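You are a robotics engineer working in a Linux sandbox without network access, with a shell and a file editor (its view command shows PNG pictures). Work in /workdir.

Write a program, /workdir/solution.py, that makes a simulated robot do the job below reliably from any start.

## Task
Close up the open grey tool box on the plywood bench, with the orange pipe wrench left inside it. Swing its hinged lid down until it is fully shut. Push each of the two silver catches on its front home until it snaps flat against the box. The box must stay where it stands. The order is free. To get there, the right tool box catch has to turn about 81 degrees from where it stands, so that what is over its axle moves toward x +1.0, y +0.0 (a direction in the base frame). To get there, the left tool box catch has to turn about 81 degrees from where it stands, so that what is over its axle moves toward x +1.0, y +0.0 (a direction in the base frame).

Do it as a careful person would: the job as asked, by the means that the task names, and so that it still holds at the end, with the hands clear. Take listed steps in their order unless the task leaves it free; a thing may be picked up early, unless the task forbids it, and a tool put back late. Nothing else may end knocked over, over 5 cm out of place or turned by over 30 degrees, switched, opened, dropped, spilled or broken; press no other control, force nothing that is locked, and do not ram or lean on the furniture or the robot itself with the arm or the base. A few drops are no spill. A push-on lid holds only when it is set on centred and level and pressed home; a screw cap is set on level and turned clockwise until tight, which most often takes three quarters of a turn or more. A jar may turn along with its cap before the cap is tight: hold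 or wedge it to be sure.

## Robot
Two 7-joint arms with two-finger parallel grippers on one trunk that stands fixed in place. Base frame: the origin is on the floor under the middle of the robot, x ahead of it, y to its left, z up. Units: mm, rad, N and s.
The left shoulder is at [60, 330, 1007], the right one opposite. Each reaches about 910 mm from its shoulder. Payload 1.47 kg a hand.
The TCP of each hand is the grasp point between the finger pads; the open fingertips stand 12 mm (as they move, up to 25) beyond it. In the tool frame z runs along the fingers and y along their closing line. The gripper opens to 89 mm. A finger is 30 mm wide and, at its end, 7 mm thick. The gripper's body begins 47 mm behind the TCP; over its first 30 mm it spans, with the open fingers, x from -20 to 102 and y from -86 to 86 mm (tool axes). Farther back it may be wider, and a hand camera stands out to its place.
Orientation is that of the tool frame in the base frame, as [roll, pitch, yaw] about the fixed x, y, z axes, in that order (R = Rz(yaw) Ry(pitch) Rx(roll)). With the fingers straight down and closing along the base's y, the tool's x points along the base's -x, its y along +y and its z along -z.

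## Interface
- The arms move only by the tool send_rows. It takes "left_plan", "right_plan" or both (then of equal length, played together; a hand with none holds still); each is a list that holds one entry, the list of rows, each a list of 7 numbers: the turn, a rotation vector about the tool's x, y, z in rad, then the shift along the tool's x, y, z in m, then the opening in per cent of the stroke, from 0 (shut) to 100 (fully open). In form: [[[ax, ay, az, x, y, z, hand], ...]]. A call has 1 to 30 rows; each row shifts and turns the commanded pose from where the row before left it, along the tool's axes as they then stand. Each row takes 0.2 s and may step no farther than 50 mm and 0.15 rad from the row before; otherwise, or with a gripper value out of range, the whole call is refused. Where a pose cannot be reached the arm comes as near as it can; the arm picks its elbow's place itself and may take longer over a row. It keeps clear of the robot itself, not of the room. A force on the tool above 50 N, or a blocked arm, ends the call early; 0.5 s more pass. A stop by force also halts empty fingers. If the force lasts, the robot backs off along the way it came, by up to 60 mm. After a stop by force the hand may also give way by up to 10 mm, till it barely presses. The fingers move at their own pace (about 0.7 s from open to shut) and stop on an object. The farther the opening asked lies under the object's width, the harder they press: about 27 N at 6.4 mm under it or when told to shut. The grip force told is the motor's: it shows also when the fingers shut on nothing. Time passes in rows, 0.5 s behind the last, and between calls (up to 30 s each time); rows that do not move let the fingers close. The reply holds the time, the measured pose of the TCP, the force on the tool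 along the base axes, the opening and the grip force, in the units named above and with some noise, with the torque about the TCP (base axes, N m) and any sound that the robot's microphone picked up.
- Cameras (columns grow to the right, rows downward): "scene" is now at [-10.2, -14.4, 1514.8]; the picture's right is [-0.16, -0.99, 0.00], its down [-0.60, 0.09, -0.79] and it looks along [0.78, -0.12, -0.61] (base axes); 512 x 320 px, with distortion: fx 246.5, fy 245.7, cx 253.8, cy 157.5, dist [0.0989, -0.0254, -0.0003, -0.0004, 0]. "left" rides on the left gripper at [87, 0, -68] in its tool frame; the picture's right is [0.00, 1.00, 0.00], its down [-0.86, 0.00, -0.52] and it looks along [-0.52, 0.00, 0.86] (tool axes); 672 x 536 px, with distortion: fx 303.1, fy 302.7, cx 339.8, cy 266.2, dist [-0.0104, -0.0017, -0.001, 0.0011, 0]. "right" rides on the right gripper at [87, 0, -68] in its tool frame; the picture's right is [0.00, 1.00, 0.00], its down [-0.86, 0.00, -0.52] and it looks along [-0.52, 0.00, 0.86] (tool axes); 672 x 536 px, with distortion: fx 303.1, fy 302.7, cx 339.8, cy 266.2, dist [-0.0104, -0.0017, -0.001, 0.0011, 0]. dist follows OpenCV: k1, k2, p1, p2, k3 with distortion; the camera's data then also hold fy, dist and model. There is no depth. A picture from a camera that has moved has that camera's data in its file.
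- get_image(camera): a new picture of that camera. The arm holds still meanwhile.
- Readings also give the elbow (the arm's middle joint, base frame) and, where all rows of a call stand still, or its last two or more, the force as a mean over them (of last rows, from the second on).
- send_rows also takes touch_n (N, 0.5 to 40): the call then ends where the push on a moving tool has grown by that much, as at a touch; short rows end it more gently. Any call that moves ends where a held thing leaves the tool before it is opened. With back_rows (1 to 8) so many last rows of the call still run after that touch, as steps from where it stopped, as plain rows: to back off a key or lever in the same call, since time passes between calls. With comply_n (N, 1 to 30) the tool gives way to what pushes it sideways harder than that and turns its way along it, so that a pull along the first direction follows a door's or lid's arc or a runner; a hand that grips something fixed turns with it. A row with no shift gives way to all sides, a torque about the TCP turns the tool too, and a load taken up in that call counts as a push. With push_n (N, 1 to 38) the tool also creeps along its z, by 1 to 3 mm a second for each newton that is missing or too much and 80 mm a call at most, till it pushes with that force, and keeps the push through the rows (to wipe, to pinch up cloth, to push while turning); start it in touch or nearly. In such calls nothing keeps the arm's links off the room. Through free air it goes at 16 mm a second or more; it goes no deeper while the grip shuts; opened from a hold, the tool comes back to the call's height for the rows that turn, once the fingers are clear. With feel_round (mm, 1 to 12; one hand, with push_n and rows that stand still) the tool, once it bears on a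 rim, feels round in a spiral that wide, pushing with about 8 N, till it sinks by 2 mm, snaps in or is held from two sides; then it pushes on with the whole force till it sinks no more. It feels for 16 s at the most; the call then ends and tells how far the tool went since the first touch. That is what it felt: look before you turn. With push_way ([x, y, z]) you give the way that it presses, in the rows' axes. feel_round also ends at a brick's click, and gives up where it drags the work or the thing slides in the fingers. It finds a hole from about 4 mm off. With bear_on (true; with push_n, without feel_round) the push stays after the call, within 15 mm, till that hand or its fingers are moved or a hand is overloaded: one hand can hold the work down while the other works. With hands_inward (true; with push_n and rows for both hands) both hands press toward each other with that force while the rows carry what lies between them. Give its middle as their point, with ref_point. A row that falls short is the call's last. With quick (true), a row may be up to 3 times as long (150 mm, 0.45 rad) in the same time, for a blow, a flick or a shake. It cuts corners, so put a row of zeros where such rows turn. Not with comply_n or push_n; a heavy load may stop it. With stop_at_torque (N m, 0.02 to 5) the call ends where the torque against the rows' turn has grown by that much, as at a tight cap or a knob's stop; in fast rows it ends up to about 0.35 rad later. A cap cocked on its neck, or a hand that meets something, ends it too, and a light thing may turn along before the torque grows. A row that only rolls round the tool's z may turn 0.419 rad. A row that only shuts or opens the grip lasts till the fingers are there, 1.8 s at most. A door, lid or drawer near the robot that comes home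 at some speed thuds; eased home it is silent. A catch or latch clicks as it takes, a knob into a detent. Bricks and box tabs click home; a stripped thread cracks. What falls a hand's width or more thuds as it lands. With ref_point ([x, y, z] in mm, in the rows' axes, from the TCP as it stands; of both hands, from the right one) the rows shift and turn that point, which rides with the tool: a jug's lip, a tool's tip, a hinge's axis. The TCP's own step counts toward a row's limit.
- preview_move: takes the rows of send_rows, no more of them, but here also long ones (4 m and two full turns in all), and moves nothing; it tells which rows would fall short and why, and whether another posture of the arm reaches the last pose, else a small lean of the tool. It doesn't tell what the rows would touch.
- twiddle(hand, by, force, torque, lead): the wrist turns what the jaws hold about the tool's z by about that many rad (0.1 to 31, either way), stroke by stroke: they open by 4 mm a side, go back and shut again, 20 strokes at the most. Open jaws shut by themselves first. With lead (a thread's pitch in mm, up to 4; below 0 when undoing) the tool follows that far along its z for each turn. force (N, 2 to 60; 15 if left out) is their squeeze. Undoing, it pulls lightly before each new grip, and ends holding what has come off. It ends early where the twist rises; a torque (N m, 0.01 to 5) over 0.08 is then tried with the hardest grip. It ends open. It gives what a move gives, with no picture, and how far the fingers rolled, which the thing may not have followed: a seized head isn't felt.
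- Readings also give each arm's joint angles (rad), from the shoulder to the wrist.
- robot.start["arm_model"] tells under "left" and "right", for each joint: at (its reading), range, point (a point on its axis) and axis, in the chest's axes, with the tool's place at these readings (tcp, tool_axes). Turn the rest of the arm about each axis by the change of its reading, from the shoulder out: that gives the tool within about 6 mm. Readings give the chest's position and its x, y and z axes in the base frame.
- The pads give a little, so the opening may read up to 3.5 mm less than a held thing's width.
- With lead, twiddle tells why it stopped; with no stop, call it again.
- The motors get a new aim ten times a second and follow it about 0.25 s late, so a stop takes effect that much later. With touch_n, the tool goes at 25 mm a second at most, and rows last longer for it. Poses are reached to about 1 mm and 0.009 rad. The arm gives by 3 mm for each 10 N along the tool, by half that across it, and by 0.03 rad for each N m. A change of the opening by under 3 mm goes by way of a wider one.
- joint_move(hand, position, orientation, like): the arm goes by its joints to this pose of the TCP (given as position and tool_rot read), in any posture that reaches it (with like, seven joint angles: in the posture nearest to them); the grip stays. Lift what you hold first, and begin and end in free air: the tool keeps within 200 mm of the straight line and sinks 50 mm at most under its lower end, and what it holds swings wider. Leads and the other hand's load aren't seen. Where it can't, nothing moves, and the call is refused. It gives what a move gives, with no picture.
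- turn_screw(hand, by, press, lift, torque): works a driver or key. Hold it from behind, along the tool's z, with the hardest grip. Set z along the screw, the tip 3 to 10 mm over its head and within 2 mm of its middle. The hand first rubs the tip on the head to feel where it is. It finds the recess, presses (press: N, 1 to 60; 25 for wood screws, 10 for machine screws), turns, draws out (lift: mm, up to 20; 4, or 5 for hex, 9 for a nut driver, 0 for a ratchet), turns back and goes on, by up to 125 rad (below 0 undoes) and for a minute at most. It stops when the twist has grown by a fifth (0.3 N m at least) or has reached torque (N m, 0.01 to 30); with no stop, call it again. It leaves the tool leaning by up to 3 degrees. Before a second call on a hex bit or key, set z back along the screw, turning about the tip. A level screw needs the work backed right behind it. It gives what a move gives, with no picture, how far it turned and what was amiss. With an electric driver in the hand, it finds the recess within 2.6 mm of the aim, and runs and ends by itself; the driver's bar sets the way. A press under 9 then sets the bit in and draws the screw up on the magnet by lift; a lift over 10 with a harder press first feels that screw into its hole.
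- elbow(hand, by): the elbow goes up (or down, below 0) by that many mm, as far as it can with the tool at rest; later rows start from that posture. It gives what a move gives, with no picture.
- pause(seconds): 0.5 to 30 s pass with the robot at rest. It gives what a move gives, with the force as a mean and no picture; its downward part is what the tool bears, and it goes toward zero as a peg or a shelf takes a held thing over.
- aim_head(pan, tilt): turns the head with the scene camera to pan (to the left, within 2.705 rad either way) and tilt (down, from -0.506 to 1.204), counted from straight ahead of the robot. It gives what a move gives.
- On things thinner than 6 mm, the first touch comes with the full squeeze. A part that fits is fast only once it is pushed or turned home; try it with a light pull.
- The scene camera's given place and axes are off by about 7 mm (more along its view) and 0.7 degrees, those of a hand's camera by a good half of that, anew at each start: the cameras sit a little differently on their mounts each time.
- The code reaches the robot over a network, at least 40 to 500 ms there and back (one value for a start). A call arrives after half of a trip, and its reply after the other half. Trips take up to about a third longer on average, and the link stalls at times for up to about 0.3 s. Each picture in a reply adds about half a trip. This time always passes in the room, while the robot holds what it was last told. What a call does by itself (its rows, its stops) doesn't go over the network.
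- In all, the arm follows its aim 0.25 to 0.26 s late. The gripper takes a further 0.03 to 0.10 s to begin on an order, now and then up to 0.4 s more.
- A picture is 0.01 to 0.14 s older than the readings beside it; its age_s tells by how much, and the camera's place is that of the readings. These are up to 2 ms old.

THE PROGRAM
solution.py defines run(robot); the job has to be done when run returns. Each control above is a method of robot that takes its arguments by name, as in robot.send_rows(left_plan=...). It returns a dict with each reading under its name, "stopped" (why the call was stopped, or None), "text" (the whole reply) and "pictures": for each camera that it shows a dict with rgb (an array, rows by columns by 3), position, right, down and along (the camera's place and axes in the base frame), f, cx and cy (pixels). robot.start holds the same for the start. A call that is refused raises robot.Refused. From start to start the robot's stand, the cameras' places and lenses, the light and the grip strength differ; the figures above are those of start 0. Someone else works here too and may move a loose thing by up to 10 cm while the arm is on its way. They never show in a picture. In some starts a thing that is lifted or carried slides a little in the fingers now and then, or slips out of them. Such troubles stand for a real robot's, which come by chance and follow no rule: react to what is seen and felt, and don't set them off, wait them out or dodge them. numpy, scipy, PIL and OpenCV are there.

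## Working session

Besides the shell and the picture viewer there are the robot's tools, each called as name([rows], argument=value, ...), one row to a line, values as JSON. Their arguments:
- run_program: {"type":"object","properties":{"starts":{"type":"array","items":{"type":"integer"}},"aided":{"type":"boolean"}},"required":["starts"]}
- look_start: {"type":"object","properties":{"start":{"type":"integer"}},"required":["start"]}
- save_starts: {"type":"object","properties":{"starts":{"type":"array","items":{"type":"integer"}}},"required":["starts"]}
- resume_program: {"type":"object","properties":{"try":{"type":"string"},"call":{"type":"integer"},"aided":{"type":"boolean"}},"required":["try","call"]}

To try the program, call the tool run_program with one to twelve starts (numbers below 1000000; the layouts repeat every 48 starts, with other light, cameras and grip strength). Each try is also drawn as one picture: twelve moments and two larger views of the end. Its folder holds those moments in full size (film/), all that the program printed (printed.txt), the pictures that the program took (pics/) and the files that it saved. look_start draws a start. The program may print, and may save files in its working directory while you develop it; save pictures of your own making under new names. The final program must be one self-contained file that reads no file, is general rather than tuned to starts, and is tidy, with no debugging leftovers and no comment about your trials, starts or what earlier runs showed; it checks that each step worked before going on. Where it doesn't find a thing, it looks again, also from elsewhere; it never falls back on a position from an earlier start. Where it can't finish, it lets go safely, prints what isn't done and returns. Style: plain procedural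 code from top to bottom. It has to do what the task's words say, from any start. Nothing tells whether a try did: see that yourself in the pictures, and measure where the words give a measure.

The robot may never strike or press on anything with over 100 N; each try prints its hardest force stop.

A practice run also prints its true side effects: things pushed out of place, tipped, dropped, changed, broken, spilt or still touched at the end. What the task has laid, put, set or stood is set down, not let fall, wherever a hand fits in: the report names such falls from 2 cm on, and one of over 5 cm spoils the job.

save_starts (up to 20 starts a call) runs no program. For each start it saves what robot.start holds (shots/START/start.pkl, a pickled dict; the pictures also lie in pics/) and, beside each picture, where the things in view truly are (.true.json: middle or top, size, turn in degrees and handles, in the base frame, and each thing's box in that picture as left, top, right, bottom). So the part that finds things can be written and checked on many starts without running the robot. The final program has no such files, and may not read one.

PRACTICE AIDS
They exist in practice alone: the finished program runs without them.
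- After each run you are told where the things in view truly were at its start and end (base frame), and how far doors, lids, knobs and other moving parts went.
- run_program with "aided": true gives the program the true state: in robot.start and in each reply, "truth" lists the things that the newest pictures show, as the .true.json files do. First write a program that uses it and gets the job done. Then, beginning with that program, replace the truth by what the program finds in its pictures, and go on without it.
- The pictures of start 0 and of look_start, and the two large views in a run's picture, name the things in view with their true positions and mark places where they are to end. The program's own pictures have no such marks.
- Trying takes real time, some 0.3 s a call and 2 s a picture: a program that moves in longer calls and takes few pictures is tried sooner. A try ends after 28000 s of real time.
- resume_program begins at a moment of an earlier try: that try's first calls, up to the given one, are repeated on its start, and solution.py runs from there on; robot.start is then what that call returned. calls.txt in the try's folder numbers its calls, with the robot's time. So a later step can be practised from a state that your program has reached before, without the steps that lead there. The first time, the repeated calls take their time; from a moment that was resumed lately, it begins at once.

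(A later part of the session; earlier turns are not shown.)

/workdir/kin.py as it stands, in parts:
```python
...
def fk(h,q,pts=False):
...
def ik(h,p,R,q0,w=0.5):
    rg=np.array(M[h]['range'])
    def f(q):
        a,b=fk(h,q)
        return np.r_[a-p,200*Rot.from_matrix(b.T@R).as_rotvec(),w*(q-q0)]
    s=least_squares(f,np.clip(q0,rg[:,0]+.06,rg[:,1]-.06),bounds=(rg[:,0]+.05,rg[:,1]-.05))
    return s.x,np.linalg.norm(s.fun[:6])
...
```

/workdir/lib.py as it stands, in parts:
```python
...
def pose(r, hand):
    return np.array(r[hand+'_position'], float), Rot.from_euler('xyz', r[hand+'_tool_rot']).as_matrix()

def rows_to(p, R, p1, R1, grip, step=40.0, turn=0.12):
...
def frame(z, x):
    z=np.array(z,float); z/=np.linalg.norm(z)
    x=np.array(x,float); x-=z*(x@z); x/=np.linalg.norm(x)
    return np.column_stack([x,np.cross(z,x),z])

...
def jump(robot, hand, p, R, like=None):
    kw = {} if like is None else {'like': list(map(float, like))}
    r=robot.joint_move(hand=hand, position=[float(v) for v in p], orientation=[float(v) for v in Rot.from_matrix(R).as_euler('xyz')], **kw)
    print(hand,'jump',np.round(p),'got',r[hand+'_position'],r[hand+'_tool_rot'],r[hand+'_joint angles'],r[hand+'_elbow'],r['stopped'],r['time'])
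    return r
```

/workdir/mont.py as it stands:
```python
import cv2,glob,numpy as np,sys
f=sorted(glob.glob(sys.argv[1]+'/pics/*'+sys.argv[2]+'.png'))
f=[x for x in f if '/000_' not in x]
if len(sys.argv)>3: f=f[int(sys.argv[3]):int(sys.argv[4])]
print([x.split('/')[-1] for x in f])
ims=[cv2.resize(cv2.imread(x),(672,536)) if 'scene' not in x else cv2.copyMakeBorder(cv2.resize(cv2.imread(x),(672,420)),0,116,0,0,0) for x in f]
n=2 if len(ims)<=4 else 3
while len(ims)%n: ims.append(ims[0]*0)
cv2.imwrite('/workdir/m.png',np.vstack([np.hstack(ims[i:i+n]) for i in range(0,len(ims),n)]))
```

View /workdir/m.png

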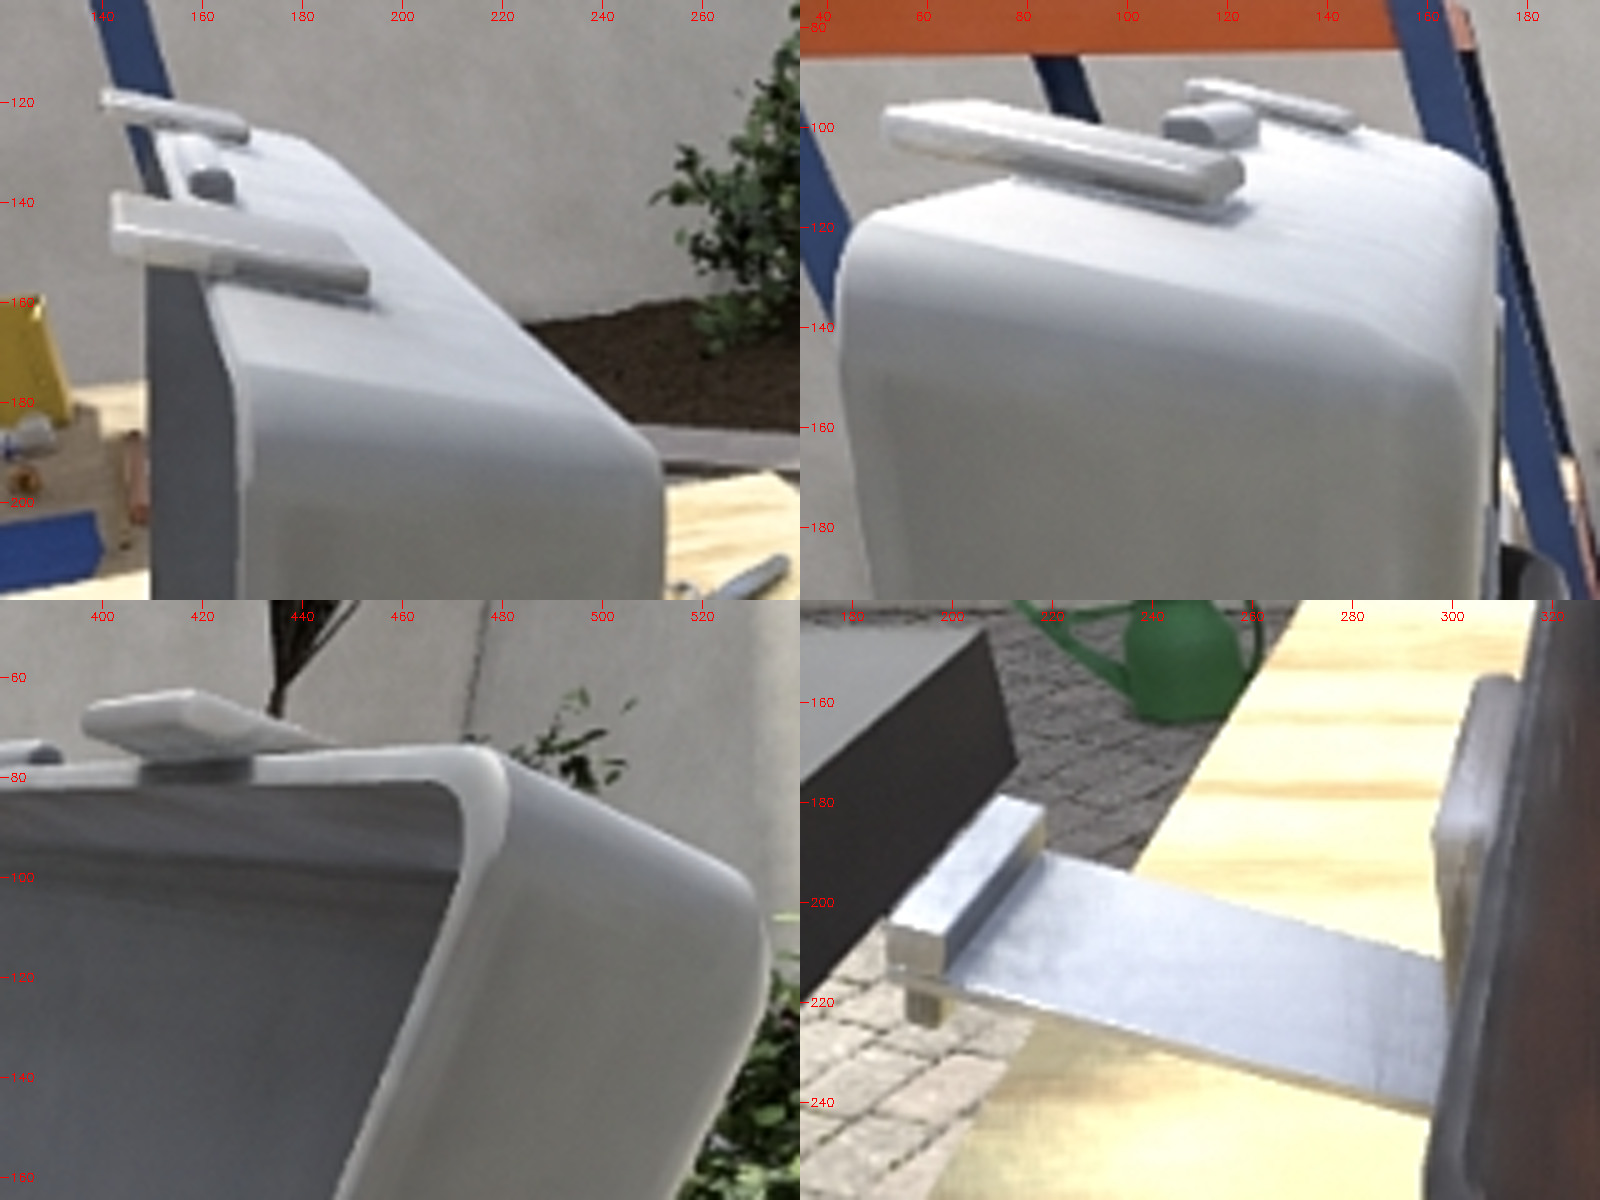

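```bash
cd /workdir; cat > geo.py <<'E'
import numpy as np, cv2, pickle
def project(pic,P):
    P=np.asarray(P,float).reshape(-1,3)-pic['position']
    z=P@pic['along']; x=P@pic['right']/z; y=P@pic['down']/z
    k1,k2,p1,p2,k3=pic['dist']; r=x*x+y*y; g=1+k1*r+k2*r*r+k3*r**3
    return np.c_[pic['f']*(x*g+2*p1*x*y+p2*(r+2*x*x))+pic['cx'], pic['fy']*(y*g+p1*(r+2*y*y)+2*p2*x*y)+pic['cy']]
def ray(pic,u,v):
    K=np.array([[pic['f'],0,pic['cx']],[0,pic['fy'],pic['cy']],[0,0,1]])
    x,y=cv2.undistortPoints(np.array([[[u,v]]],float),K,np.array(pic['dist'],float))[0,0]
    return pic['right']*x+pic['down']*y+pic['along']
def onplane(pic,u,v,ax,val):
    d=ray(pic,u,v); return pic['position']+d*(val-pic['position'][ax])/d[ax]
E
cat > t2.py <<'E'
from geo import *
np.set_printoptions(precision=1,suppress=True)
S=[p for c,p in pickle.load(open('runs/004_start4/shots.pkl','rb'))]
a=np.radians(105); d=np.array([-np.cos(a),0,np.sin(a)]); n=np.array([np.sin(a),0,np.cos(a)]); H=np.array([656,10,884])
def L(p): return np.array([(p-H)@d,(p-H)@n])
for nm,i,u,v,y in [('keeper low',1,52,102,-117),('keeper hi',1,123,110,-117),('keeper low',0,142,147,-117),('keeper hi',0,193,155,-117),('lid rim',0,168,190,-190),('lid top',0,252,200,-190),('rim',1,43,150,-190),('top',1,168,160,-190),('rim',2,202,315,-190),('top',2,294,310,-190),('tab',1,108,99,-20),('tab',1,125,99,-20),('handle',1,189,238,-60),('handle',1,186,190,-60)]:
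    p=onplane(S[i],u,v,1,y); print(nm,p,L(p))
for nm,u,v in [('tip top',187,204),('tip hook',198,207),('tip bot',187,215),('rib',191,224),('rib',197,225),('root',295,243)]:
    p=onplane(S[5],u,v,1,-117); print(nm,p,p-[443,0,852])
S2=[p for c,p in pickle.load(open('runs/003_start3/shots.pkl','rb'))]
for u,v in [(176,217),(511,214),(340,214),(340,340),(340,341)]: print(onplane(S2[0],u,v,2,882))
for u,v in [(127,326),(563,326),(340,324),(340,447)]: print(onplane(S2[1],u,v,2,882))
for u,v in [(317,303),(370,303),(326,345),(366,345)]: print(onplane(S2[2],u,v,2,862))
E
python3 t2.py
```

```text
keeper low [ 696.7 -117.  1095.9] [215.2 -15.5]
keeper hi [ 734.6 -117.  1089.6] [219.   22.8]
keeper low [ 698.1 -117.  1096.4] [216.1 -14.3]
keeper hi [ 730.8 -117.  1087.5] [215.9  19.6]
lid rim [ 706.8 -190.  1082.4] [204.8  -2.3]
lid top [ 754.  -190.  1068.3] [203.3  47. ]
rim [ 705.4 -190.  1077.6] [199.8  -2.4]
top [ 758.9 -190.  1067.5] [203.9  51.9]
rim [ 658.7 -190.   895.4] [11.7 -0.3]
top [ 710.7 -190.   890. ] [20.  51.3]
tab [ 712.   -20.  1093.8] [217.1  -0.3]
tab [ 725.4  -20.  1093.4] [220.2  12.8]
handle [748.3 -60.  963.4] [100.6  68.6]
handle [ 757.8  -60.  1014.2] [152.1  64.7]
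tip top [ 382.9 -117.   874.8] [ -60.1 -117.    22.8]
tip hook [ 388.1 -117.   873.1] [ -54.9 -117.    21.1]
tip bot [ 381.  -117.   868.6] [ -62.  -117.    16.6]
rib [ 381.5 -117.   863.2] [ -61.5 -117.    11.2]
rib [ 384.6 -117.   862.5] [ -58.4 -117.    10.5]
root [ 436.2 -117.   850.7] [  -6.8 -117.    -1.3]
[ 499.1 -182.6  882. ]
[495.4 209.8 882. ]
[495.5  10.6 882. ]
[696.8  10.5 882. ]
[698.9  10.5 882. ]
[ 499.9 -183.7  882. ]
[499.6 210.6 882. ]
[496.8   9.5 882. ]
[700.5   9.4 882. ]
[ 436.7 -116.7  862. ]
[436.7 -82.4 862. ]
[ 474.5 -111.7  862. ]
[474.5 -83.3 862. ]
```

```bash
cd /workdir; cat > t3.py <<'E'
from kin import *
np.set_printoptions(precision=2,suppress=True,linewidth=150)
def axes(a):
    a=np.radians(a); return np.array([-np.cos(a),0,np.sin(a)]),np.array([np.sin(a),0,np.cos(a)])
for cx,cy in [(650,60),(650,10),(550,10),(700,60)]:
  for t in (15,25,35):
    q=np.array([0,.6,0,1.5,1.6,1.4,1.0]); print(cx,cy,t)
    for a in (105,90,60,30,3):
        d,n=axes(a); p=np.array([cx+106,cy-190,884])+170*d+26*n
        z=np.array([np.sin(np.radians(t)),np.cos(np.radians(t)),0]); x=np.cross(n,z); x*=np.sign(x@-d)
        q,e=ik('right',p,frame(z,x),q); 
        if a in(105,60,3): print('   ',a,q,round(e,1),fk('right',q,True)[2][3])
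E
python3 t3.py
```

```text
650 60 15
    105 [-0.03  1.07  0.    0.82  1.64  1.35  1.51] 0.0 [ 342.42 -339.1  1100.56]
    60 [-0.05  0.52  0.01  1.69  1.7   1.4   0.38] 0.0 [ 251.48 -339.26 1234.69]
    3 [-0.05  0.5  -0.02  2.11  1.74  1.48 -0.99] 0.0 [ 245.73 -340.54 1239.35]
650 60 25
    105 [-0.    0.87  0.02  1.15  1.76  1.17  1.37] 0.0 [ 317.77 -329.65 1155.82]
    60 [-0.    0.41  0.01  1.85  1.86  1.24  0.26] 0.0 [ 225.26 -330.44 1254.55]
    3 [ 0.01  0.41 -0.03  2.25  1.95  1.39 -1.07] 0.0 [ 225.46 -330.47 1254.42]
650 60 35
    105 [0.03 0.75 0.04 1.34 1.92 0.99 1.26] 0.0 [ 297.36 -319.94 1186.31]
    60 [ 0.06  0.32 -0.    1.97  2.05  1.08  0.12] 0.0 [ 202.28 -321.46 1268.3 ]
    3 [ 0.09  0.34 -0.05  2.36  2.18  1.32 -1.16] 0.0 [ 206.57 -319.92 1265.86]
650 10 15
    105 [-0.11  1.1  -0.01  0.77  1.62  1.43  1.53] 0.0 [ 343.34 -360.82 1092.8 ]
    60 [-0.13  0.54 -0.01  1.67  1.65  1.48  0.39] 0.0 [ 253.13 -356.06 1231.98]
    3 [-0.15  0.51 -0.04  2.09  1.65  1.54 -0.98] 0.0 [ 246.83 -359.99 1236.76]
650 10 25
    105 [-0.07  0.88 -0.    1.14  1.73  1.25  1.39] 0.0 [ 318.04 -349.11 1154.11]
    60 [-0.09  0.42 -0.02  1.85  1.79  1.32  0.28] 0.0 [ 226.19 -345.31 1253.45]
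    3 [-0.09  0.42 -0.06  2.23  1.84  1.46 -1.05] 0.0 [ 226.63 -348.66 1252.93]
650 10 35
    105 [-0.03  0.74  0.01  1.35  1.88  1.07  1.28] 0.0 [ 296.58 -337.64 1187.46]
    60 [-0.02  0.32 -0.03  1.98  1.97  1.17  0.15] 0.0 [ 201.8  -334.82 1268.66]
    3 [-0.02  0.34 -0.08  2.36  2.05  1.38 -1.13] 0.0 [ 207.31 -337.13 1265.54]
550 10 15
    105 [-0.12  0.64 -0.02  1.52  1.65  1.47  1.25] 0.0 [ 275.85 -356.4  1210.24]
    60 [-0.13  0.25 -0.05  2.09  1.64  1.52  0.27] 0.0 [ 181.12 -348.75 1278.24]
    3 [-0.16  0.3  -0.07  2.43  1.6   1.58 -1.11] 0.0 [ 193.77 -356.16 1271.6 ]
550 10 25
    105 [-0.08  0.52 -0.02  1.71  1.79  1.31  1.18] 0.0 [ 249.71 -346.34 1235.78]
    60 [-0.09  0.13 -0.05  2.24  1.79  1.37  0.18] 0.0 [ 150.14 -340.56 1290.47]
    3 [-0.12  0.21 -0.09  2.57  1.79  1.51 -1.17] 0.0 [ 170.42 -347.89 1282.83]
550 10 35
    105 [-0.04  0.42 -0.01  1.85  1.96  1.15  1.11] 0.0 [ 226.32 -336.78 1253.75]
    60 [-0.04  0.03 -0.03  2.35  1.98  1.21  0.07] 0.0 [ 121.33 -334.02 1298.23]
    3 [-0.08  0.12 -0.07  2.69  2.02  1.43 -1.23] 0.0 [ 147.31 -340.31 1291.36]
700 60 15
    105 [ 0.16  1.5  -1.45  0.4   3.    1.47  1.86] 20.4 [ 357.27 -333.7  1021.48]
    60 [-0.08  1.55 -0.19 -0.    1.75  1.61  1.06] 56.8 [ 352.39 -363.57  962.54]
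    3 [-0.1   1.78  0.02 -0.    1.57  1.88 -0.16] 117.8 [ 334.65 -357.    895.5 ]
700 60 25
    105 [ 0.01  1.21 -0.    0.58  1.68  1.14  1.61] 0.0 [ 352.82 -326.45 1060.28]
    60 [-0.01  0.56  0.02  1.62  1.83  1.21  0.34] 0.0 [ 261.01 -331.14 1226.52]
    3 [ 0.    0.52 -0.02  2.06  1.94  1.36 -1.  ] 0.0 [ 252.06 -330.64 1234.39]
700 60 35
    105 [0.05 0.97 0.03 0.97 1.84 0.94 1.42] 0.0 [ 331.44 -315.72 1128.28]
    60 [0.06 0.47 0.   1.76 2.02 1.06 0.18] 0.0 [ 239.12 -319.79 1244.5 ]
    3 [ 0.09  0.45 -0.06  2.18  2.17  1.29 -1.09] 0.0 [ 234.08 -316.9  1248.08]
```

```bash
cd /workdir; cat >> lib.py <<'E'

import warnings; warnings.simplefilter('ignore')
def axes(a):
    a=np.radians(a); return np.array([-np.cos(a),0,np.sin(a)]),np.array([np.sin(a),0,np.cos(a)])
def path(robot,r,hand,way,grip,step=40.0,**kw):
    p,R=pose(r,hand); rows=[]
    for p1,R1 in way:
        rows+=rows_to(p,R,np.array(p1,float),R1,grip,step); p,R=np.array(p1,float),R1
    for i in range(0,len(rows),30):
        r=robot.send_rows(**{hand+'_plan':[rows[i:i+30]]},**kw)
        if r['stopped']: print('STOP',r['stopped']); break
    tell(r,hand,p)
    return r
def tell(r,hand,p=None):
    T={t['name']:t for t in r.get('truth',[])}
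    extra=[l for l in r['text'].split('\n') if not l.startswith(('left','right','chest','head','time'))]
    print(r['time'],hand[0],None if p is None else np.round(p),r[hand+'_position'],'F',r[hand+'_ft_force'],'op',r[hand+'_opening'],[(k[:5],t.get('now',t['centre'])) for k,t in T.items() if 'box' in k],extra)
E
cat lib.py > solution.py; cat >> solution.py <<'E'

def run(robot):
    r=robot.start
    T={t['name']:t for t in r['truth']}
    H=np.array(T['tool box lid']['pivot'])
    def cage(a,out=0,nn=26,t=18):
        d,n=axes(a); z=np.array([np.sin(np.radians(t)),np.cos(np.radians(t)),0]); x=np.cross(n,z); x*=np.sign(x@-d)
        return H+[0,-190,0]+170*d+nn*n-out*z, frame(z,x)
    p,R=cage(105,100)
    r=jump(robot,'right',p+[-60,0,60],R,[0,.6,0,1.5,1.6,1.4,1.0])
    r=path(robot,r,'right',[cage(105,100)],100); robot.get_image(camera='right')
    r=path(robot,r,'right',[cage(105,0)],100,step=15); robot.get_image(camera='right'); robot.get_image(camera='scene')
    for a in range(100,9,-10):
        r=path(robot,r,'right',[cage(a+2.5),cage(a),cage(a),cage(a),cage(a)],100,step=15)
        if a in (60,20): robot.get_image(camera='right')
    for a in (6,4):
        r=path(robot,r,'right',[cage(a,nn=40)]*3,100,step=15)
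    robot.get_image(camera='right')
    for o in (10,20,30,40,60):
        r=path(robot,r,'right',[cage(4,o,nn=40)]*3,100,step=5)
    robot.get_image(camera='right');robot.get_image(camera='scene')
E
```

```text
(no output)
```

run_program(starts=[0], aided=true)

```text
start 0: the program ran to its end; ended at 40 s after 28 calls; force stops 0; side effects: none; picture: runs/005_start0/film.png
truly, at the start (base frame, mm): tool box lid middle [824.0, 60.0, 979.0], turned to 105.0 degrees (shut 0.0, open 105.0); right tool box catch middle [513.0, -52.0, 858.0], turned to 72.7 degrees (shut 0.0, open 110.0); left tool box catch middle [513.0, 172.0, 858.0], turned to 72.7 degrees (shut 0.0, open 110.0)
truly, at the end (base frame, mm): tool box lid middle [649.0, 69.0, 926.0], turned to -0.0 degrees (shut 0.0, open 105.0); right tool box catch middle [518.0, -47.0, 857.0], turned to 73.8 degrees (shut 0.0, open 110.0); left tool box catch middle [512.0, 177.0, 857.0], turned to 73.8 degrees (shut 0.0, open 110.0); pipe wrench middle [653.0, 69.0, 779.0], turned -88.0 degrees; tool box middle [652.0, 69.0, 821.0], turned -88.0 degrees
truly, parts that move: tool box lid turns from 0 (shut) to 105 (open) degrees: 105 at the start, -0 to 105 on the way, -0 at the end; right tool box catch turns from 0 (shut) to 110 (open) degrees: 72.7 at the start, 72.7 to 73.8 on the way, 73.8 at the end; left tool box catch turns from 0 (shut) to 110 (open) degrees: 72.7 at the start, 72.7 to 73.8 on the way, 73.8 at the end; red supply valve lever turns from 0 (shut) to 90 (open) degrees: 0 at the start, 0 to 0 on the way, 0 at the end; blue bleed cock turns from 0 (shut) to 90 (open) degrees: 0 at the start, 0 to 0 on the way, 0 at the end
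]
14.9 r [ 752. -130. 1056.] [750.7, -132.7, 1055.7] F [1.7, -4.5, -0.4] op 88.8 [('tool ', 88.0), ('right', 72.8), ('left ', 72.8), ('tool ', [650.0, 60.0, 821.0])] []
16.8 r [ 722. -130. 1053.] [723.8, -132.3, 1052.2] F [0.6, -5.4, -1.0] op 89.1 [('tool ', 78.5), ('right', 72.9), ('left ', 73.0), ('tool ', [650.0, 62.0, 821.0])] []
18.7 r [ 694. -130. 1044.] [693.0, -130.7, 1044.3] F [-0.4, -7.0, 0.0] op 89.1 [('tool ', 67.4), ('right', 73.1), ('left ', 73.2), ('tool ', [651.0, 64.0, 821.0])] []
20.9 r [ 667. -130. 1031.] [665.6, -129.8, 1032.4] F [-1.6, -6.9, 2.8] op 90.1 [('tool ', 55.6), ('right', 73.3), ('left ', 73.3), ('tool ', [651.0, 66.0, 821.0])] []
22.8 r [ 642. -130. 1013.] [640.2, -129.0, 1012.6] F [-2.4, -6.4, 3.2] op 89.6 [('tool ', 43.7), ('right', 73.3), ('left ', 73.4), ('tool ', [652.0, 69.0, 821.0])] []
24.6 r [ 622. -130.  992.] [622.6, -129.3, 990.9] F [-3.6, -4.6, 0.2] op 88.8 [('tool ', 31.9), ('right', 73.4), ('left ', 73.4), ('tool ', [654.0, 70.0, 821.0])] []
26.5 r [ 605. -130.  967.] [605.8, -127.4, 967.3] F [-1.4, 1.5, -2.9] op 88.8 [('tool ', 13.6), ('right', 73.5), ('left ', 73.5), ('tool ', [653.0, 71.0, 821.0])] []
28.7 r [ 593. -130.  939.] [592.7, -128.5, 941.5] F [-1.1, 1.0, 3.4] op 88.6 [('tool ', 4.6), ('right', 73.5), ('left ', 73.6), ('tool ', [653.0, 71.0, 821.0])] []
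30.0 r [ 591. -130.  942.] [589.8, -128.2, 941.1] F [-2.3, 3.0, 3.8] op 87.9 [('tool ', 4.3), ('right', 73.6), ('left ', 73.6), ('tool ', [653.0, 71.0, 821.0])] []
31.3 r [ 589. -130.  936.] [588.0, -127.8, 938.3] F [-3.8, 4.2, 7.3] op 87.7 [('tool ', 4.5), ('right', 73.6), ('left ', 73.6), ('tool ', [653.0, 71.0, 821.0])] []
33.2 r [ 586. -140.  936.] [586.7, -142.6, 933.4] F [-0.3, 3.0, 2.5] op 87.9 [('tool ', 2.0), ('right', 73.8), ('left ', 73.8), ('tool ', [653.0, 69.0, 821.0])] []
34.7 r [ 583. -149.  936.] [585.0, -152.1, 935.2] F [0.5, -0.5, 0.0] op 88.6 [('tool ', -0.0), ('right', 73.8), ('left ', 73.8), ('tool ', [652.0, 69.0, 821.0])] ['heard: thud']
36.2 r [ 580. -159.  936.] [580.8, -157.8, 934.9] F [0.0, -0.7, -0.6] op 88.6 [('tool ', -0.0), ('right', 73.8), ('left ', 73.8), ('tool ', [652.0, 69.0, 821.0])] []
37.9 r [ 577. -168.  936.] [576.3, -168.2, 935.6] F [0.4, -1.0, 0.6] op 88.6 [('tool ', -0.0), ('right', 73.8), ('left ', 73.8), ('tool ', [652.0, 69.0, 821.0])] []
39.8 r [ 571. -187.  936.] [570.7, -187.3, 935.3] F [0.4, -1.4, -0.1] op 88.6 [('tool ', -0.0), ('right', 73.8), ('left ', 73.8), ('tool ', [652.0, 69.0, 821.0])] []
```

```bash
cd /workdir; python3 mont.py $(ls -d runs/* | tail -1) ''
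```

```text
['004_right.png', '006_right.png', '007_scene.png', '014_right.png', '021_right.png', '025_right.png', '033_right.png', '034_scene.png']
```

View /workdir/m.png

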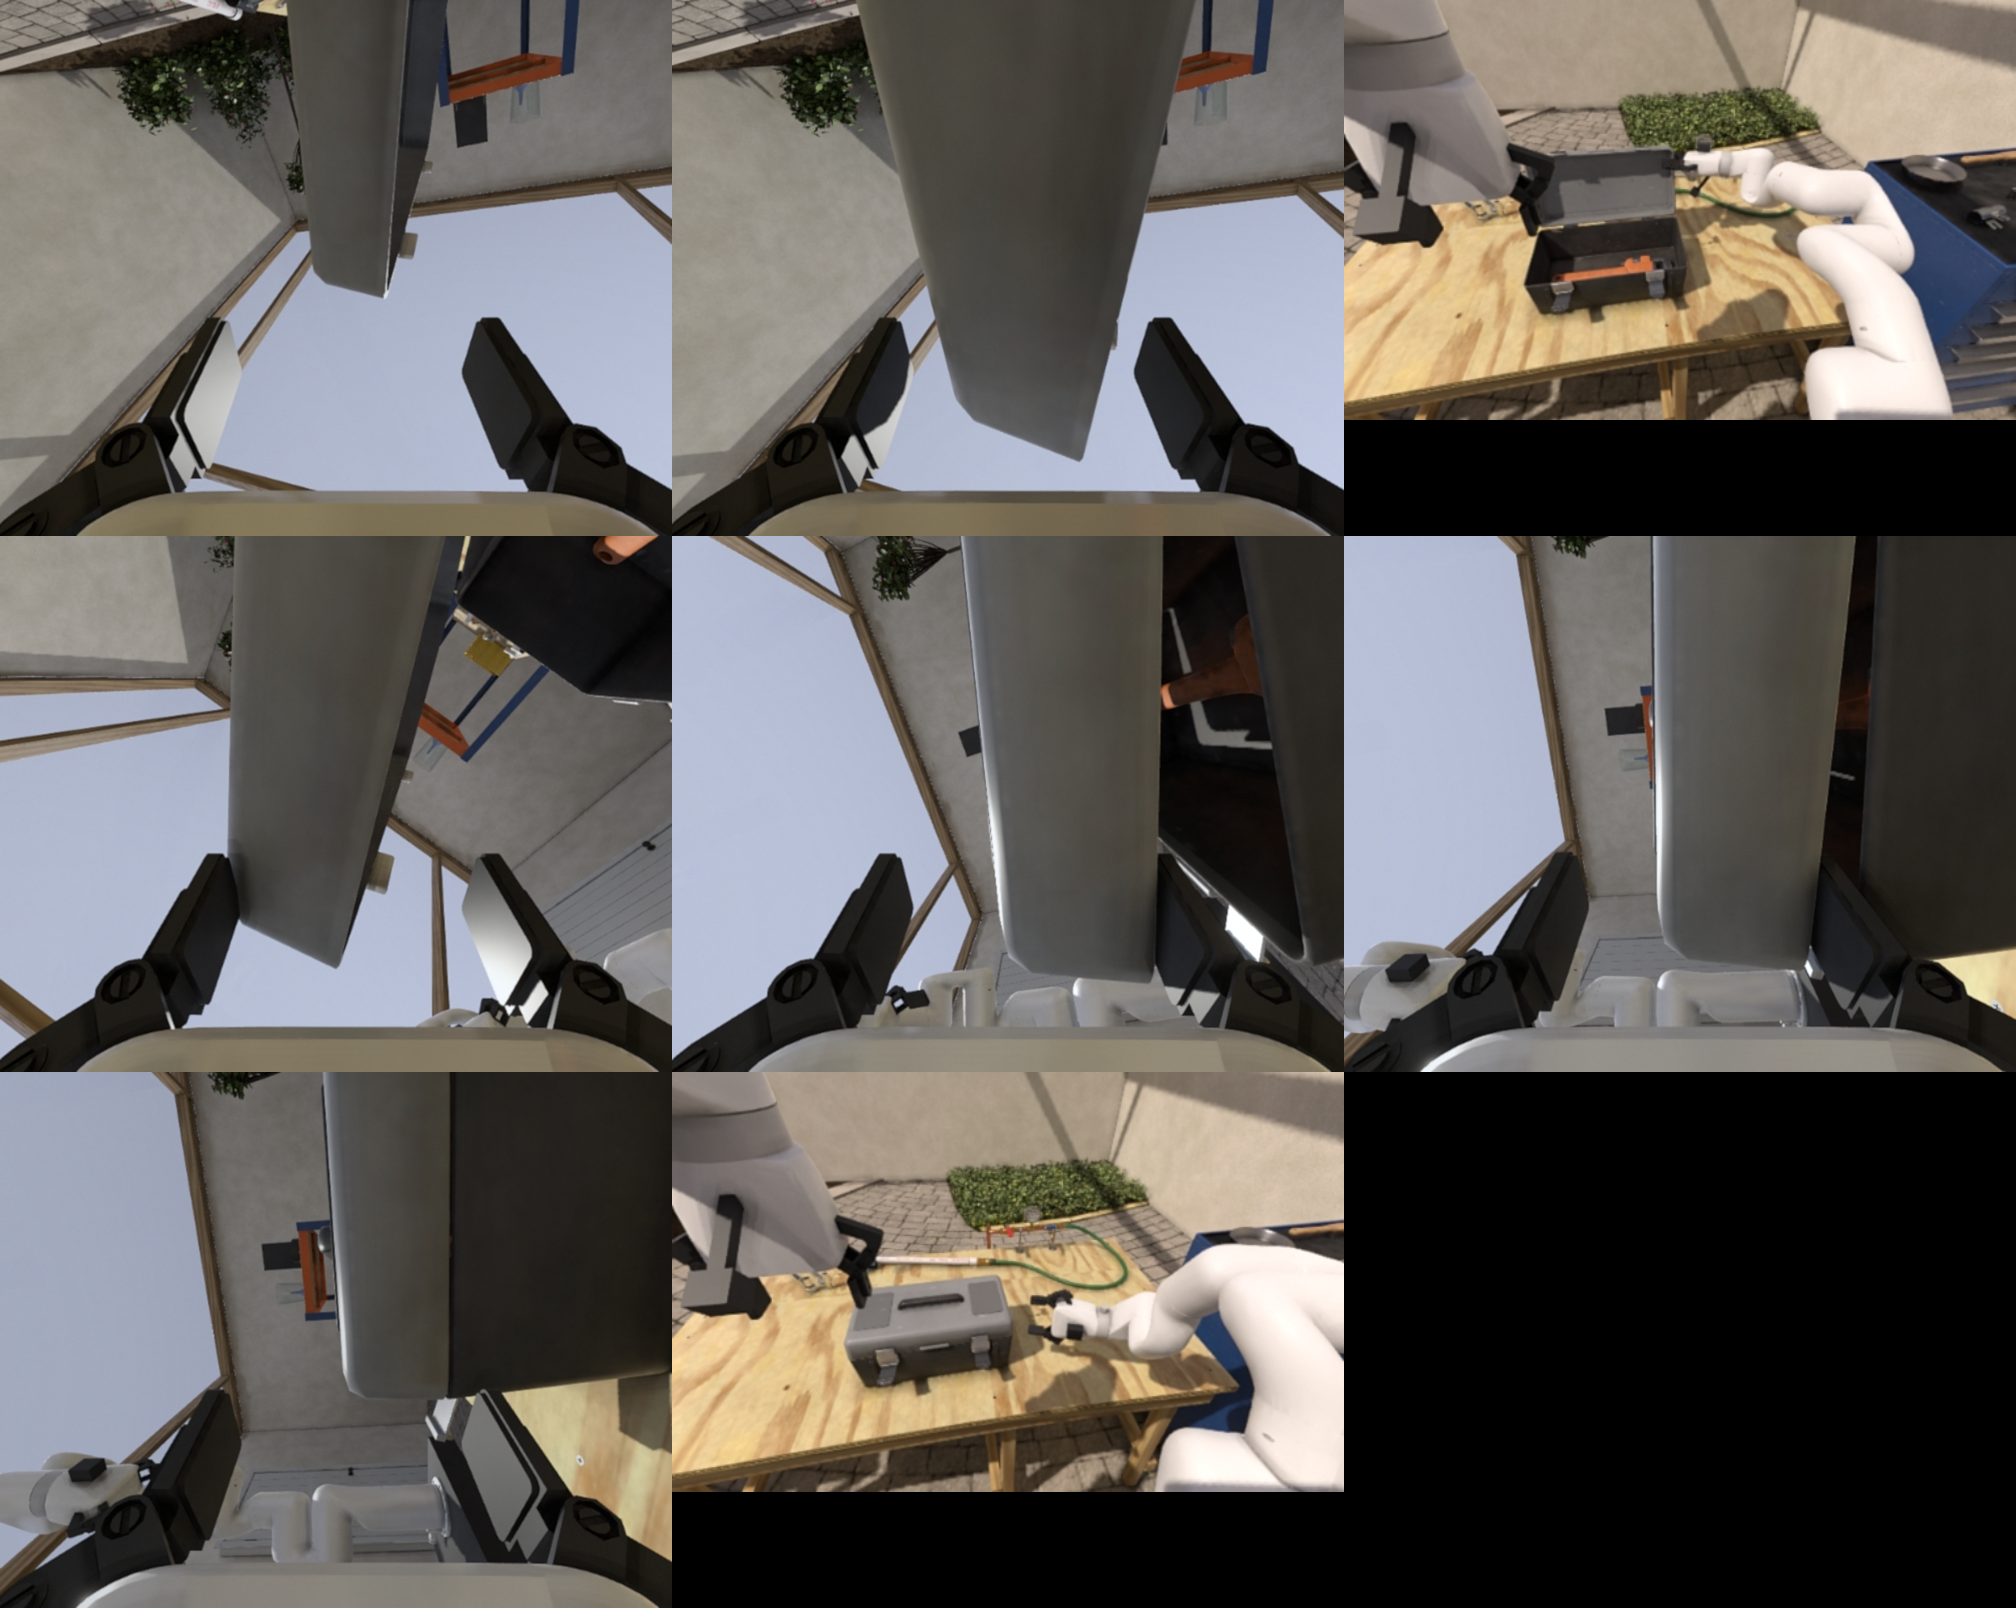

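```bash
cd /workdir; cat lib.py > solution.py; cat >> solution.py <<'E'

def run(robot):
    r=robot.start
    T={t['name']:t for t in r['truth']}
    P=np.array(T['right tool box catch']['pivot'])
    p,R=pose(r,'right')
    r=path(robot,r,'right',[(p+[-50,-60,0],R),(p+[-100,-60,150],R)],0)
    f=np.radians(40); R=frame([np.sin(f),0,-np.cos(f)],[-np.cos(f),0,-np.sin(f)])
    E=R@[-15,0,25]
    def at(th,rad=48): th=np.radians(th); return P+rad*np.array([-np.sin(th),0,np.cos(th)])-E,R
    r=jump(robot,'right',P+[-140,0,150],R,[0.941, -0.304, -0.103, 2.4, -0.81, 0.611, -1.674])
    r=path(robot,r,'right',[(P+[-100,0,-15]-E,R)],0); robot.get_image(camera='right')
    r=path(robot,r,'right',[at(105)],0,step=15); robot.get_image(camera='right')
    for th in (90,80,70,60,50,40,30,25,20,16,12,9,6,3,0,-3,-6,-9,-12):
        r=path(robot,r,'right',[at(th)]*4,0,step=5)
        if th in (50,20,0): robot.get_image(camera='right')
    r=path(robot,r,'right',[(P+[-60,0,60]-E,R)],0); robot.get_image(camera='right');robot.get_image(camera='scene')
E
```

```text
(no output)
```

resume_program(try="runs/005_start0", call=28, aided=true)

```text
start 0: the program ran to its end; ended at 83 s after 31 calls; force stops 0; side effects: none; picture: runs/006_start0/film.png
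truly, at the start (base frame, mm): tool box lid middle [824.0, 60.0, 979.0], turned to 105.0 degrees (shut 0.0, open 105.0); right tool box catch middle [513.0, -52.0, 858.0], turned to 72.7 degrees (shut 0.0, open 110.0); left tool box catch middle [513.0, 172.0, 858.0], turned to 72.7 degrees (shut 0.0, open 110.0)
truly, at the end (base frame, mm): tool box lid middle [660.0, 68.0, 926.0], turned to -0.0 degrees (shut 0.0, open 105.0); right tool box catch middle [562.0, -51.0, 882.0], turned to 0.0 degrees (shut 0.0, open 110.0); left tool box catch middle [519.0, 171.0, 857.0], turned to 74.4 degrees (shut 0.0, open 110.0); tool box middle [664.0, 69.0, 821.0], turned -86.0 degrees; pipe wrench middle [664.0, 69.0, 779.0], turned -86.0 degrees
truly, parts that move: tool box lid turns from 0 (shut) to 105 (open) degrees: 105 at the start, -0 to 105 on the way, -0 at the end; right tool box catch turns from 0 (shut) to 110 (open) degrees: 72.7 at the start, -0 to 74 on the way, 0 at the end; left tool box catch turns from 0 (shut) to 110 (open) degrees: 72.7 at the start, 72.7 to 74.4 on the way, 74.4 at the end; red supply valve lever turns from 0 (shut) to 90 (open) degrees: 0 at the start, 0 to 0 on the way, 0 at the end; blue bleed cock turns from 0 (shut) to 90 (open) degrees: 0 at the start, 0 to 0 on the way, 0 at the end
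0.0), ('right', 34.5), ('left ', 74.1), ('tool ', [653.0, 68.0, 821.0])] []
61.6 r [491. -47. 898.] [489.7, -47.0, 897.9] F [-0.5, -0.1, -0.5] op 0.2 [('tool ', -0.0), ('right', 27.8), ('left ', 74.1), ('tool ', [653.0, 68.0, 821.0])] []
63.2 r [497. -47. 903.] [497.3, -47.2, 903.2] F [0.1, 0.4, -0.7] op 0.2 [('tool ', -0.0), ('right', 18.4), ('left ', 74.1), ('tool ', [653.0, 68.0, 821.0])] []
64.7 r [501. -47. 905.] [501.5, -46.8, 905.2] F [-0.3, 0.2, 0.0] op 0.2 [('tool ', -0.0), ('right', 13.9), ('left ', 74.1), ('tool ', [653.0, 68.0, 821.0])] []
66.2 r [505. -47. 907.] [505.4, -46.8, 906.6] F [0.7, -0.9, -0.1] op 0.2 [('tool ', -0.0), ('right', 9.9), ('left ', 74.1), ('tool ', [653.0, 68.0, 821.0])] []
68.0 r [508. -47. 908.] [507.4, -47.0, 907.7] F [0.5, -0.2, -0.4] op 0.2 [('tool ', -0.0), ('right', 7.9), ('left ', 74.2), ('tool ', [653.0, 68.0, 821.0])] []
69.5 r [511. -47. 908.] [511.9, -46.8, 908.7] F [-0.6, 0.6, -0.3] op 0.2 [('tool ', -0.0), ('right', 0.1), ('left ', 74.2), ('tool ', [653.0, 68.0, 821.0])] ['heard: click']
71.0 r [514. -47. 909.] [514.0, -47.1, 908.5] F [0.5, -0.5, -0.3] op 0.2 [('tool ', -0.0), ('right', 0.1), ('left ', 74.2), ('tool ', [653.0, 68.0, 821.0])] []
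72.5 r [516. -47. 909.] [515.6, -47.3, 909.3] F [-0.6, 0.6, -0.5] op 0.2 [('tool ', -0.0), ('right', -0.0), ('left ', 74.2), ('tool ', [653.0, 68.0, 821.0])] []
74.0 r [519. -47. 909.] [517.2, -46.9, 908.1] F [-6.2, -1.0, 0.6] op 0.2 [('tool ', -0.0), ('right', -0.0), ('left ', 74.2), ('tool ', [653.0, 68.0, 821.0])] []
75.5 r [521. -47. 910.] [522.0, -48.1, 908.5] F [-3.9, -1.0, -0.7] op 0.2 [('tool ', -0.0), ('right', -0.0), ('left ', 74.3), ('tool ', [657.0, 68.0, 821.0])] []
77.3 r [524. -47. 909.] [525.0, -47.2, 908.5] F [-4.2, -3.3, -0.1] op 0.2 [('tool ', -0.0), ('right', -0.0), ('left ', 74.3), ('tool ', [659.0, 68.0, 821.0])] []
78.8 r [526. -47. 909.] [525.9, -47.6, 908.6] F [-3.5, -1.7, 0.3] op 0.2 [('tool ', -0.0), ('right', -0.0), ('left ', 74.3), ('tool ', [660.0, 68.0, 821.0])] []
80.3 r [529. -47. 909.] [529.3, -47.0, 909.9] F [-2.8, -1.5, 0.1] op 0.2 [('tool ', -0.0), ('right', -0.0), ('left ', 74.4), ('tool ', [663.0, 68.0, 821.0])] []
81.8 r [531. -47. 908.] [531.0, -46.1, 909.3] F [-4.6, -1.8, -0.7] op 0.2 [('tool ', -0.0), ('right', -0.0), ('left ', 74.4), ('tool ', [664.0, 69.0, 821.0])] []
82.8 r [461. -47. 922.] [463.3, -47.6, 927.7] F [0.2, 0.0, 0.1] op 0.2 [('tool ', -0.0), ('right', 0.0), ('left ', 74.4), ('tool ', [664.0, 69.0, 821.0])] []
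```

```bash
cd /workdir; d=$(ls -d runs/* | tail -1); cat $d/printed.txt | sed "s/'tool ', //g"; python3 mont.py $d ''
```

```text
43.4 r [ 471. -247. 1086.] [469.6, -243.9, 1088.4] F [-0.5, 0.3, -0.1] op 0.2 [(-0.0), ('right', 74.0), ('left ', 73.9)] []
right jump [ 409.  -47. 1002.] got [408.4, -46.6, 1002.5] [-3.138, 0.698, -3.14] [0.871, -0.363, -0.016, 2.487, -0.852, 0.71, -1.707] [24.7, -371.3, 1298.6] None 46.9
48.5 r [421. -47. 847.] [422.4, -46.9, 848.4] F [0.4, 0.2, 0.0] op 0.2 [(-0.0), ('right', 74.0), ('left ', 73.9), ([653.0, 68.0, 821.0])] []
50.3 r [475. -47. 849.] [474.0, -48.0, 849.6] F [-0.2, 0.1, -0.3] op 0.2 [(-0.0), ('right', 72.5), ('left ', 73.9), ([653.0, 68.0, 821.0])] []
52.5 r [473. -47. 862.] [473.4, -45.2, 860.0] F [-0.2, -0.2, -0.4] op 0.2 [(-0.0), ('right', 64.1), ('left ', 74.0), ([653.0, 68.0, 821.0])] []
54.4 r [474. -47. 870.] [475.4, -47.6, 867.8] F [0.7, 0.2, 0.0] op 0.2 [(-0.0), ('right', 57.4), ('left ', 74.0), ([653.0, 68.0, 821.0])] []
56.2 r [476. -47. 878.] [474.8, -47.7, 878.4] F [-0.1, 1.0, 0.1] op 0.2 [(-0.0), ('right', 50.3), ('left ', 74.0), ([653.0, 68.0, 821.0])] []
57.9 r [480. -47. 886.] [480.2, -47.6, 886.3] F [-0.3, -0.4, 0.1] op 0.2 [(-0.0), ('right', 42.1), ('left ', 74.0), ([653.0, 68.0, 821.0])] []
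59.6 r [485. -47. 892.] [485.3, -46.5, 891.9] F [-0.3, -0.1, -0.1] op 0.2 [(-0.0), ('right', 34.5), ('left ', 74.1), ([653.0, 68.0, 821.0])] []
61.6 r [491. -47. 898.] [489.7, -47.0, 897.9] F [-0.5, -0.1, -0.5] op 0.2 [(-0.0), ('right', 27.8), ('left ', 74.1), ([653.0, 68.0, 821.0])] []
63.2 r [497. -47. 903.] [497.3, -47.2, 903.2] F [0.1, 0.4, -0.7] op 0.2 [(-0.0), ('right', 18.4), ('left ', 74.1), ([653.0, 68.0, 821.0])] []
64.7 r [501. -47. 905.] [501.5, -46.8, 905.2] F [-0.3, 0.2, 0.0] op 0.2 [(-0.0), ('right', 13.9), ('left ', 74.1), ([653.0, 68.0, 821.0])] []
66.2 r [505. -47. 907.] [505.4, -46.8, 906.6] F [0.7, -0.9, -0.1] op 0.2 [(-0.0), ('right', 9.9), ('left ', 74.1), ([653.0, 68.0, 821.0])] []
68.0 r [508. -47. 908.] [507.4, -47.0, 907.7] F [0.5, -0.2, -0.4] op 0.2 [(-0.0), ('right', 7.9), ('left ', 74.2), ([653.0, 68.0, 821.0])] []
69.5 r [511. -47. 908.] [511.9, -46.8, 908.7] F [-0.6, 0.6, -0.3] op 0.2 [(-0.0), ('right', 0.1), ('left ', 74.2), ([653.0, 68.0, 821.0])] ['heard: click']
71.0 r [514. -47. 909.] [514.0, -47.1, 908.5] F [0.5, -0.5, -0.3] op 0.2 [(-0.0), ('right', 0.1), ('left ', 74.2), ([653.0, 68.0, 821.0])] []
72.5 r [516. -47. 909.] [515.6, -47.3, 909.3] F [-0.6, 0.6, -0.5] op 0.2 [(-0.0), ('right', -0.0), ('left ', 74.2), ([653.0, 68.0, 821.0])] []
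74.0 r [519. -47. 909.] [517.2, -46.9, 908.1] F [-6.2, -1.0, 0.6] op 0.2 [(-0.0), ('right', -0.0), ('left ', 74.2), ([653.0, 68.0, 821.0])] []
75.5 r [521. -47. 910.] [522.0, -48.1, 908.5] F [-3.9, -1.0, -0.7] op 0.2 [(-0.0), ('right', -0.0), ('left ', 74.3), ([657.0, 68.0, 821.0])] []
77.3 r [524. -47. 909.] [525.0, -47.2, 908.5] F [-4.2, -3.3, -0.1] op 0.2 [(-0.0), ('right', -0.0), ('left ', 74.3), ([659.0, 68.0, 821.0])] []
78.8 r [526. -47. 909.] [525.9, -47.6, 908.6] F [-3.5, -1.7, 0.3] op 0.2 [(-0.0), ('right', -0.0), ('left ', 74.3), ([660.0, 68.0, 821.0])] []
80.3 r [529. -47. 909.] [529.3, -47.0, 909.9] F [-2.8, -1.5, 0.1] op 0.2 [(-0.0), ('right', -0.0), ('left ', 74.4), ([663.0, 68.0, 821.0])] []
81.8 r [531. -47. 908.] [531.0, -46.1, 909.3] F [-4.6, -1.8, -0.7] op 0.2 [(-0.0), ('right', -0.0), ('left ', 74.4), ([664.0, 69.0, 821.0])] []
82.8 r [461. -47. 922.] [463.3, -47.6, 927.7] F [0.2, 0.0, 0.1] op 0.2 [(-0.0), ('right', 0.0), ('left ', 74.4), ([664.0, 69.0, 821.0])] []
['036_scene.png', '041_right.png', '043_right.png', '051_right.png', '057_right.png', '066_right.png', '073_right.png', '074_scene.png']
```

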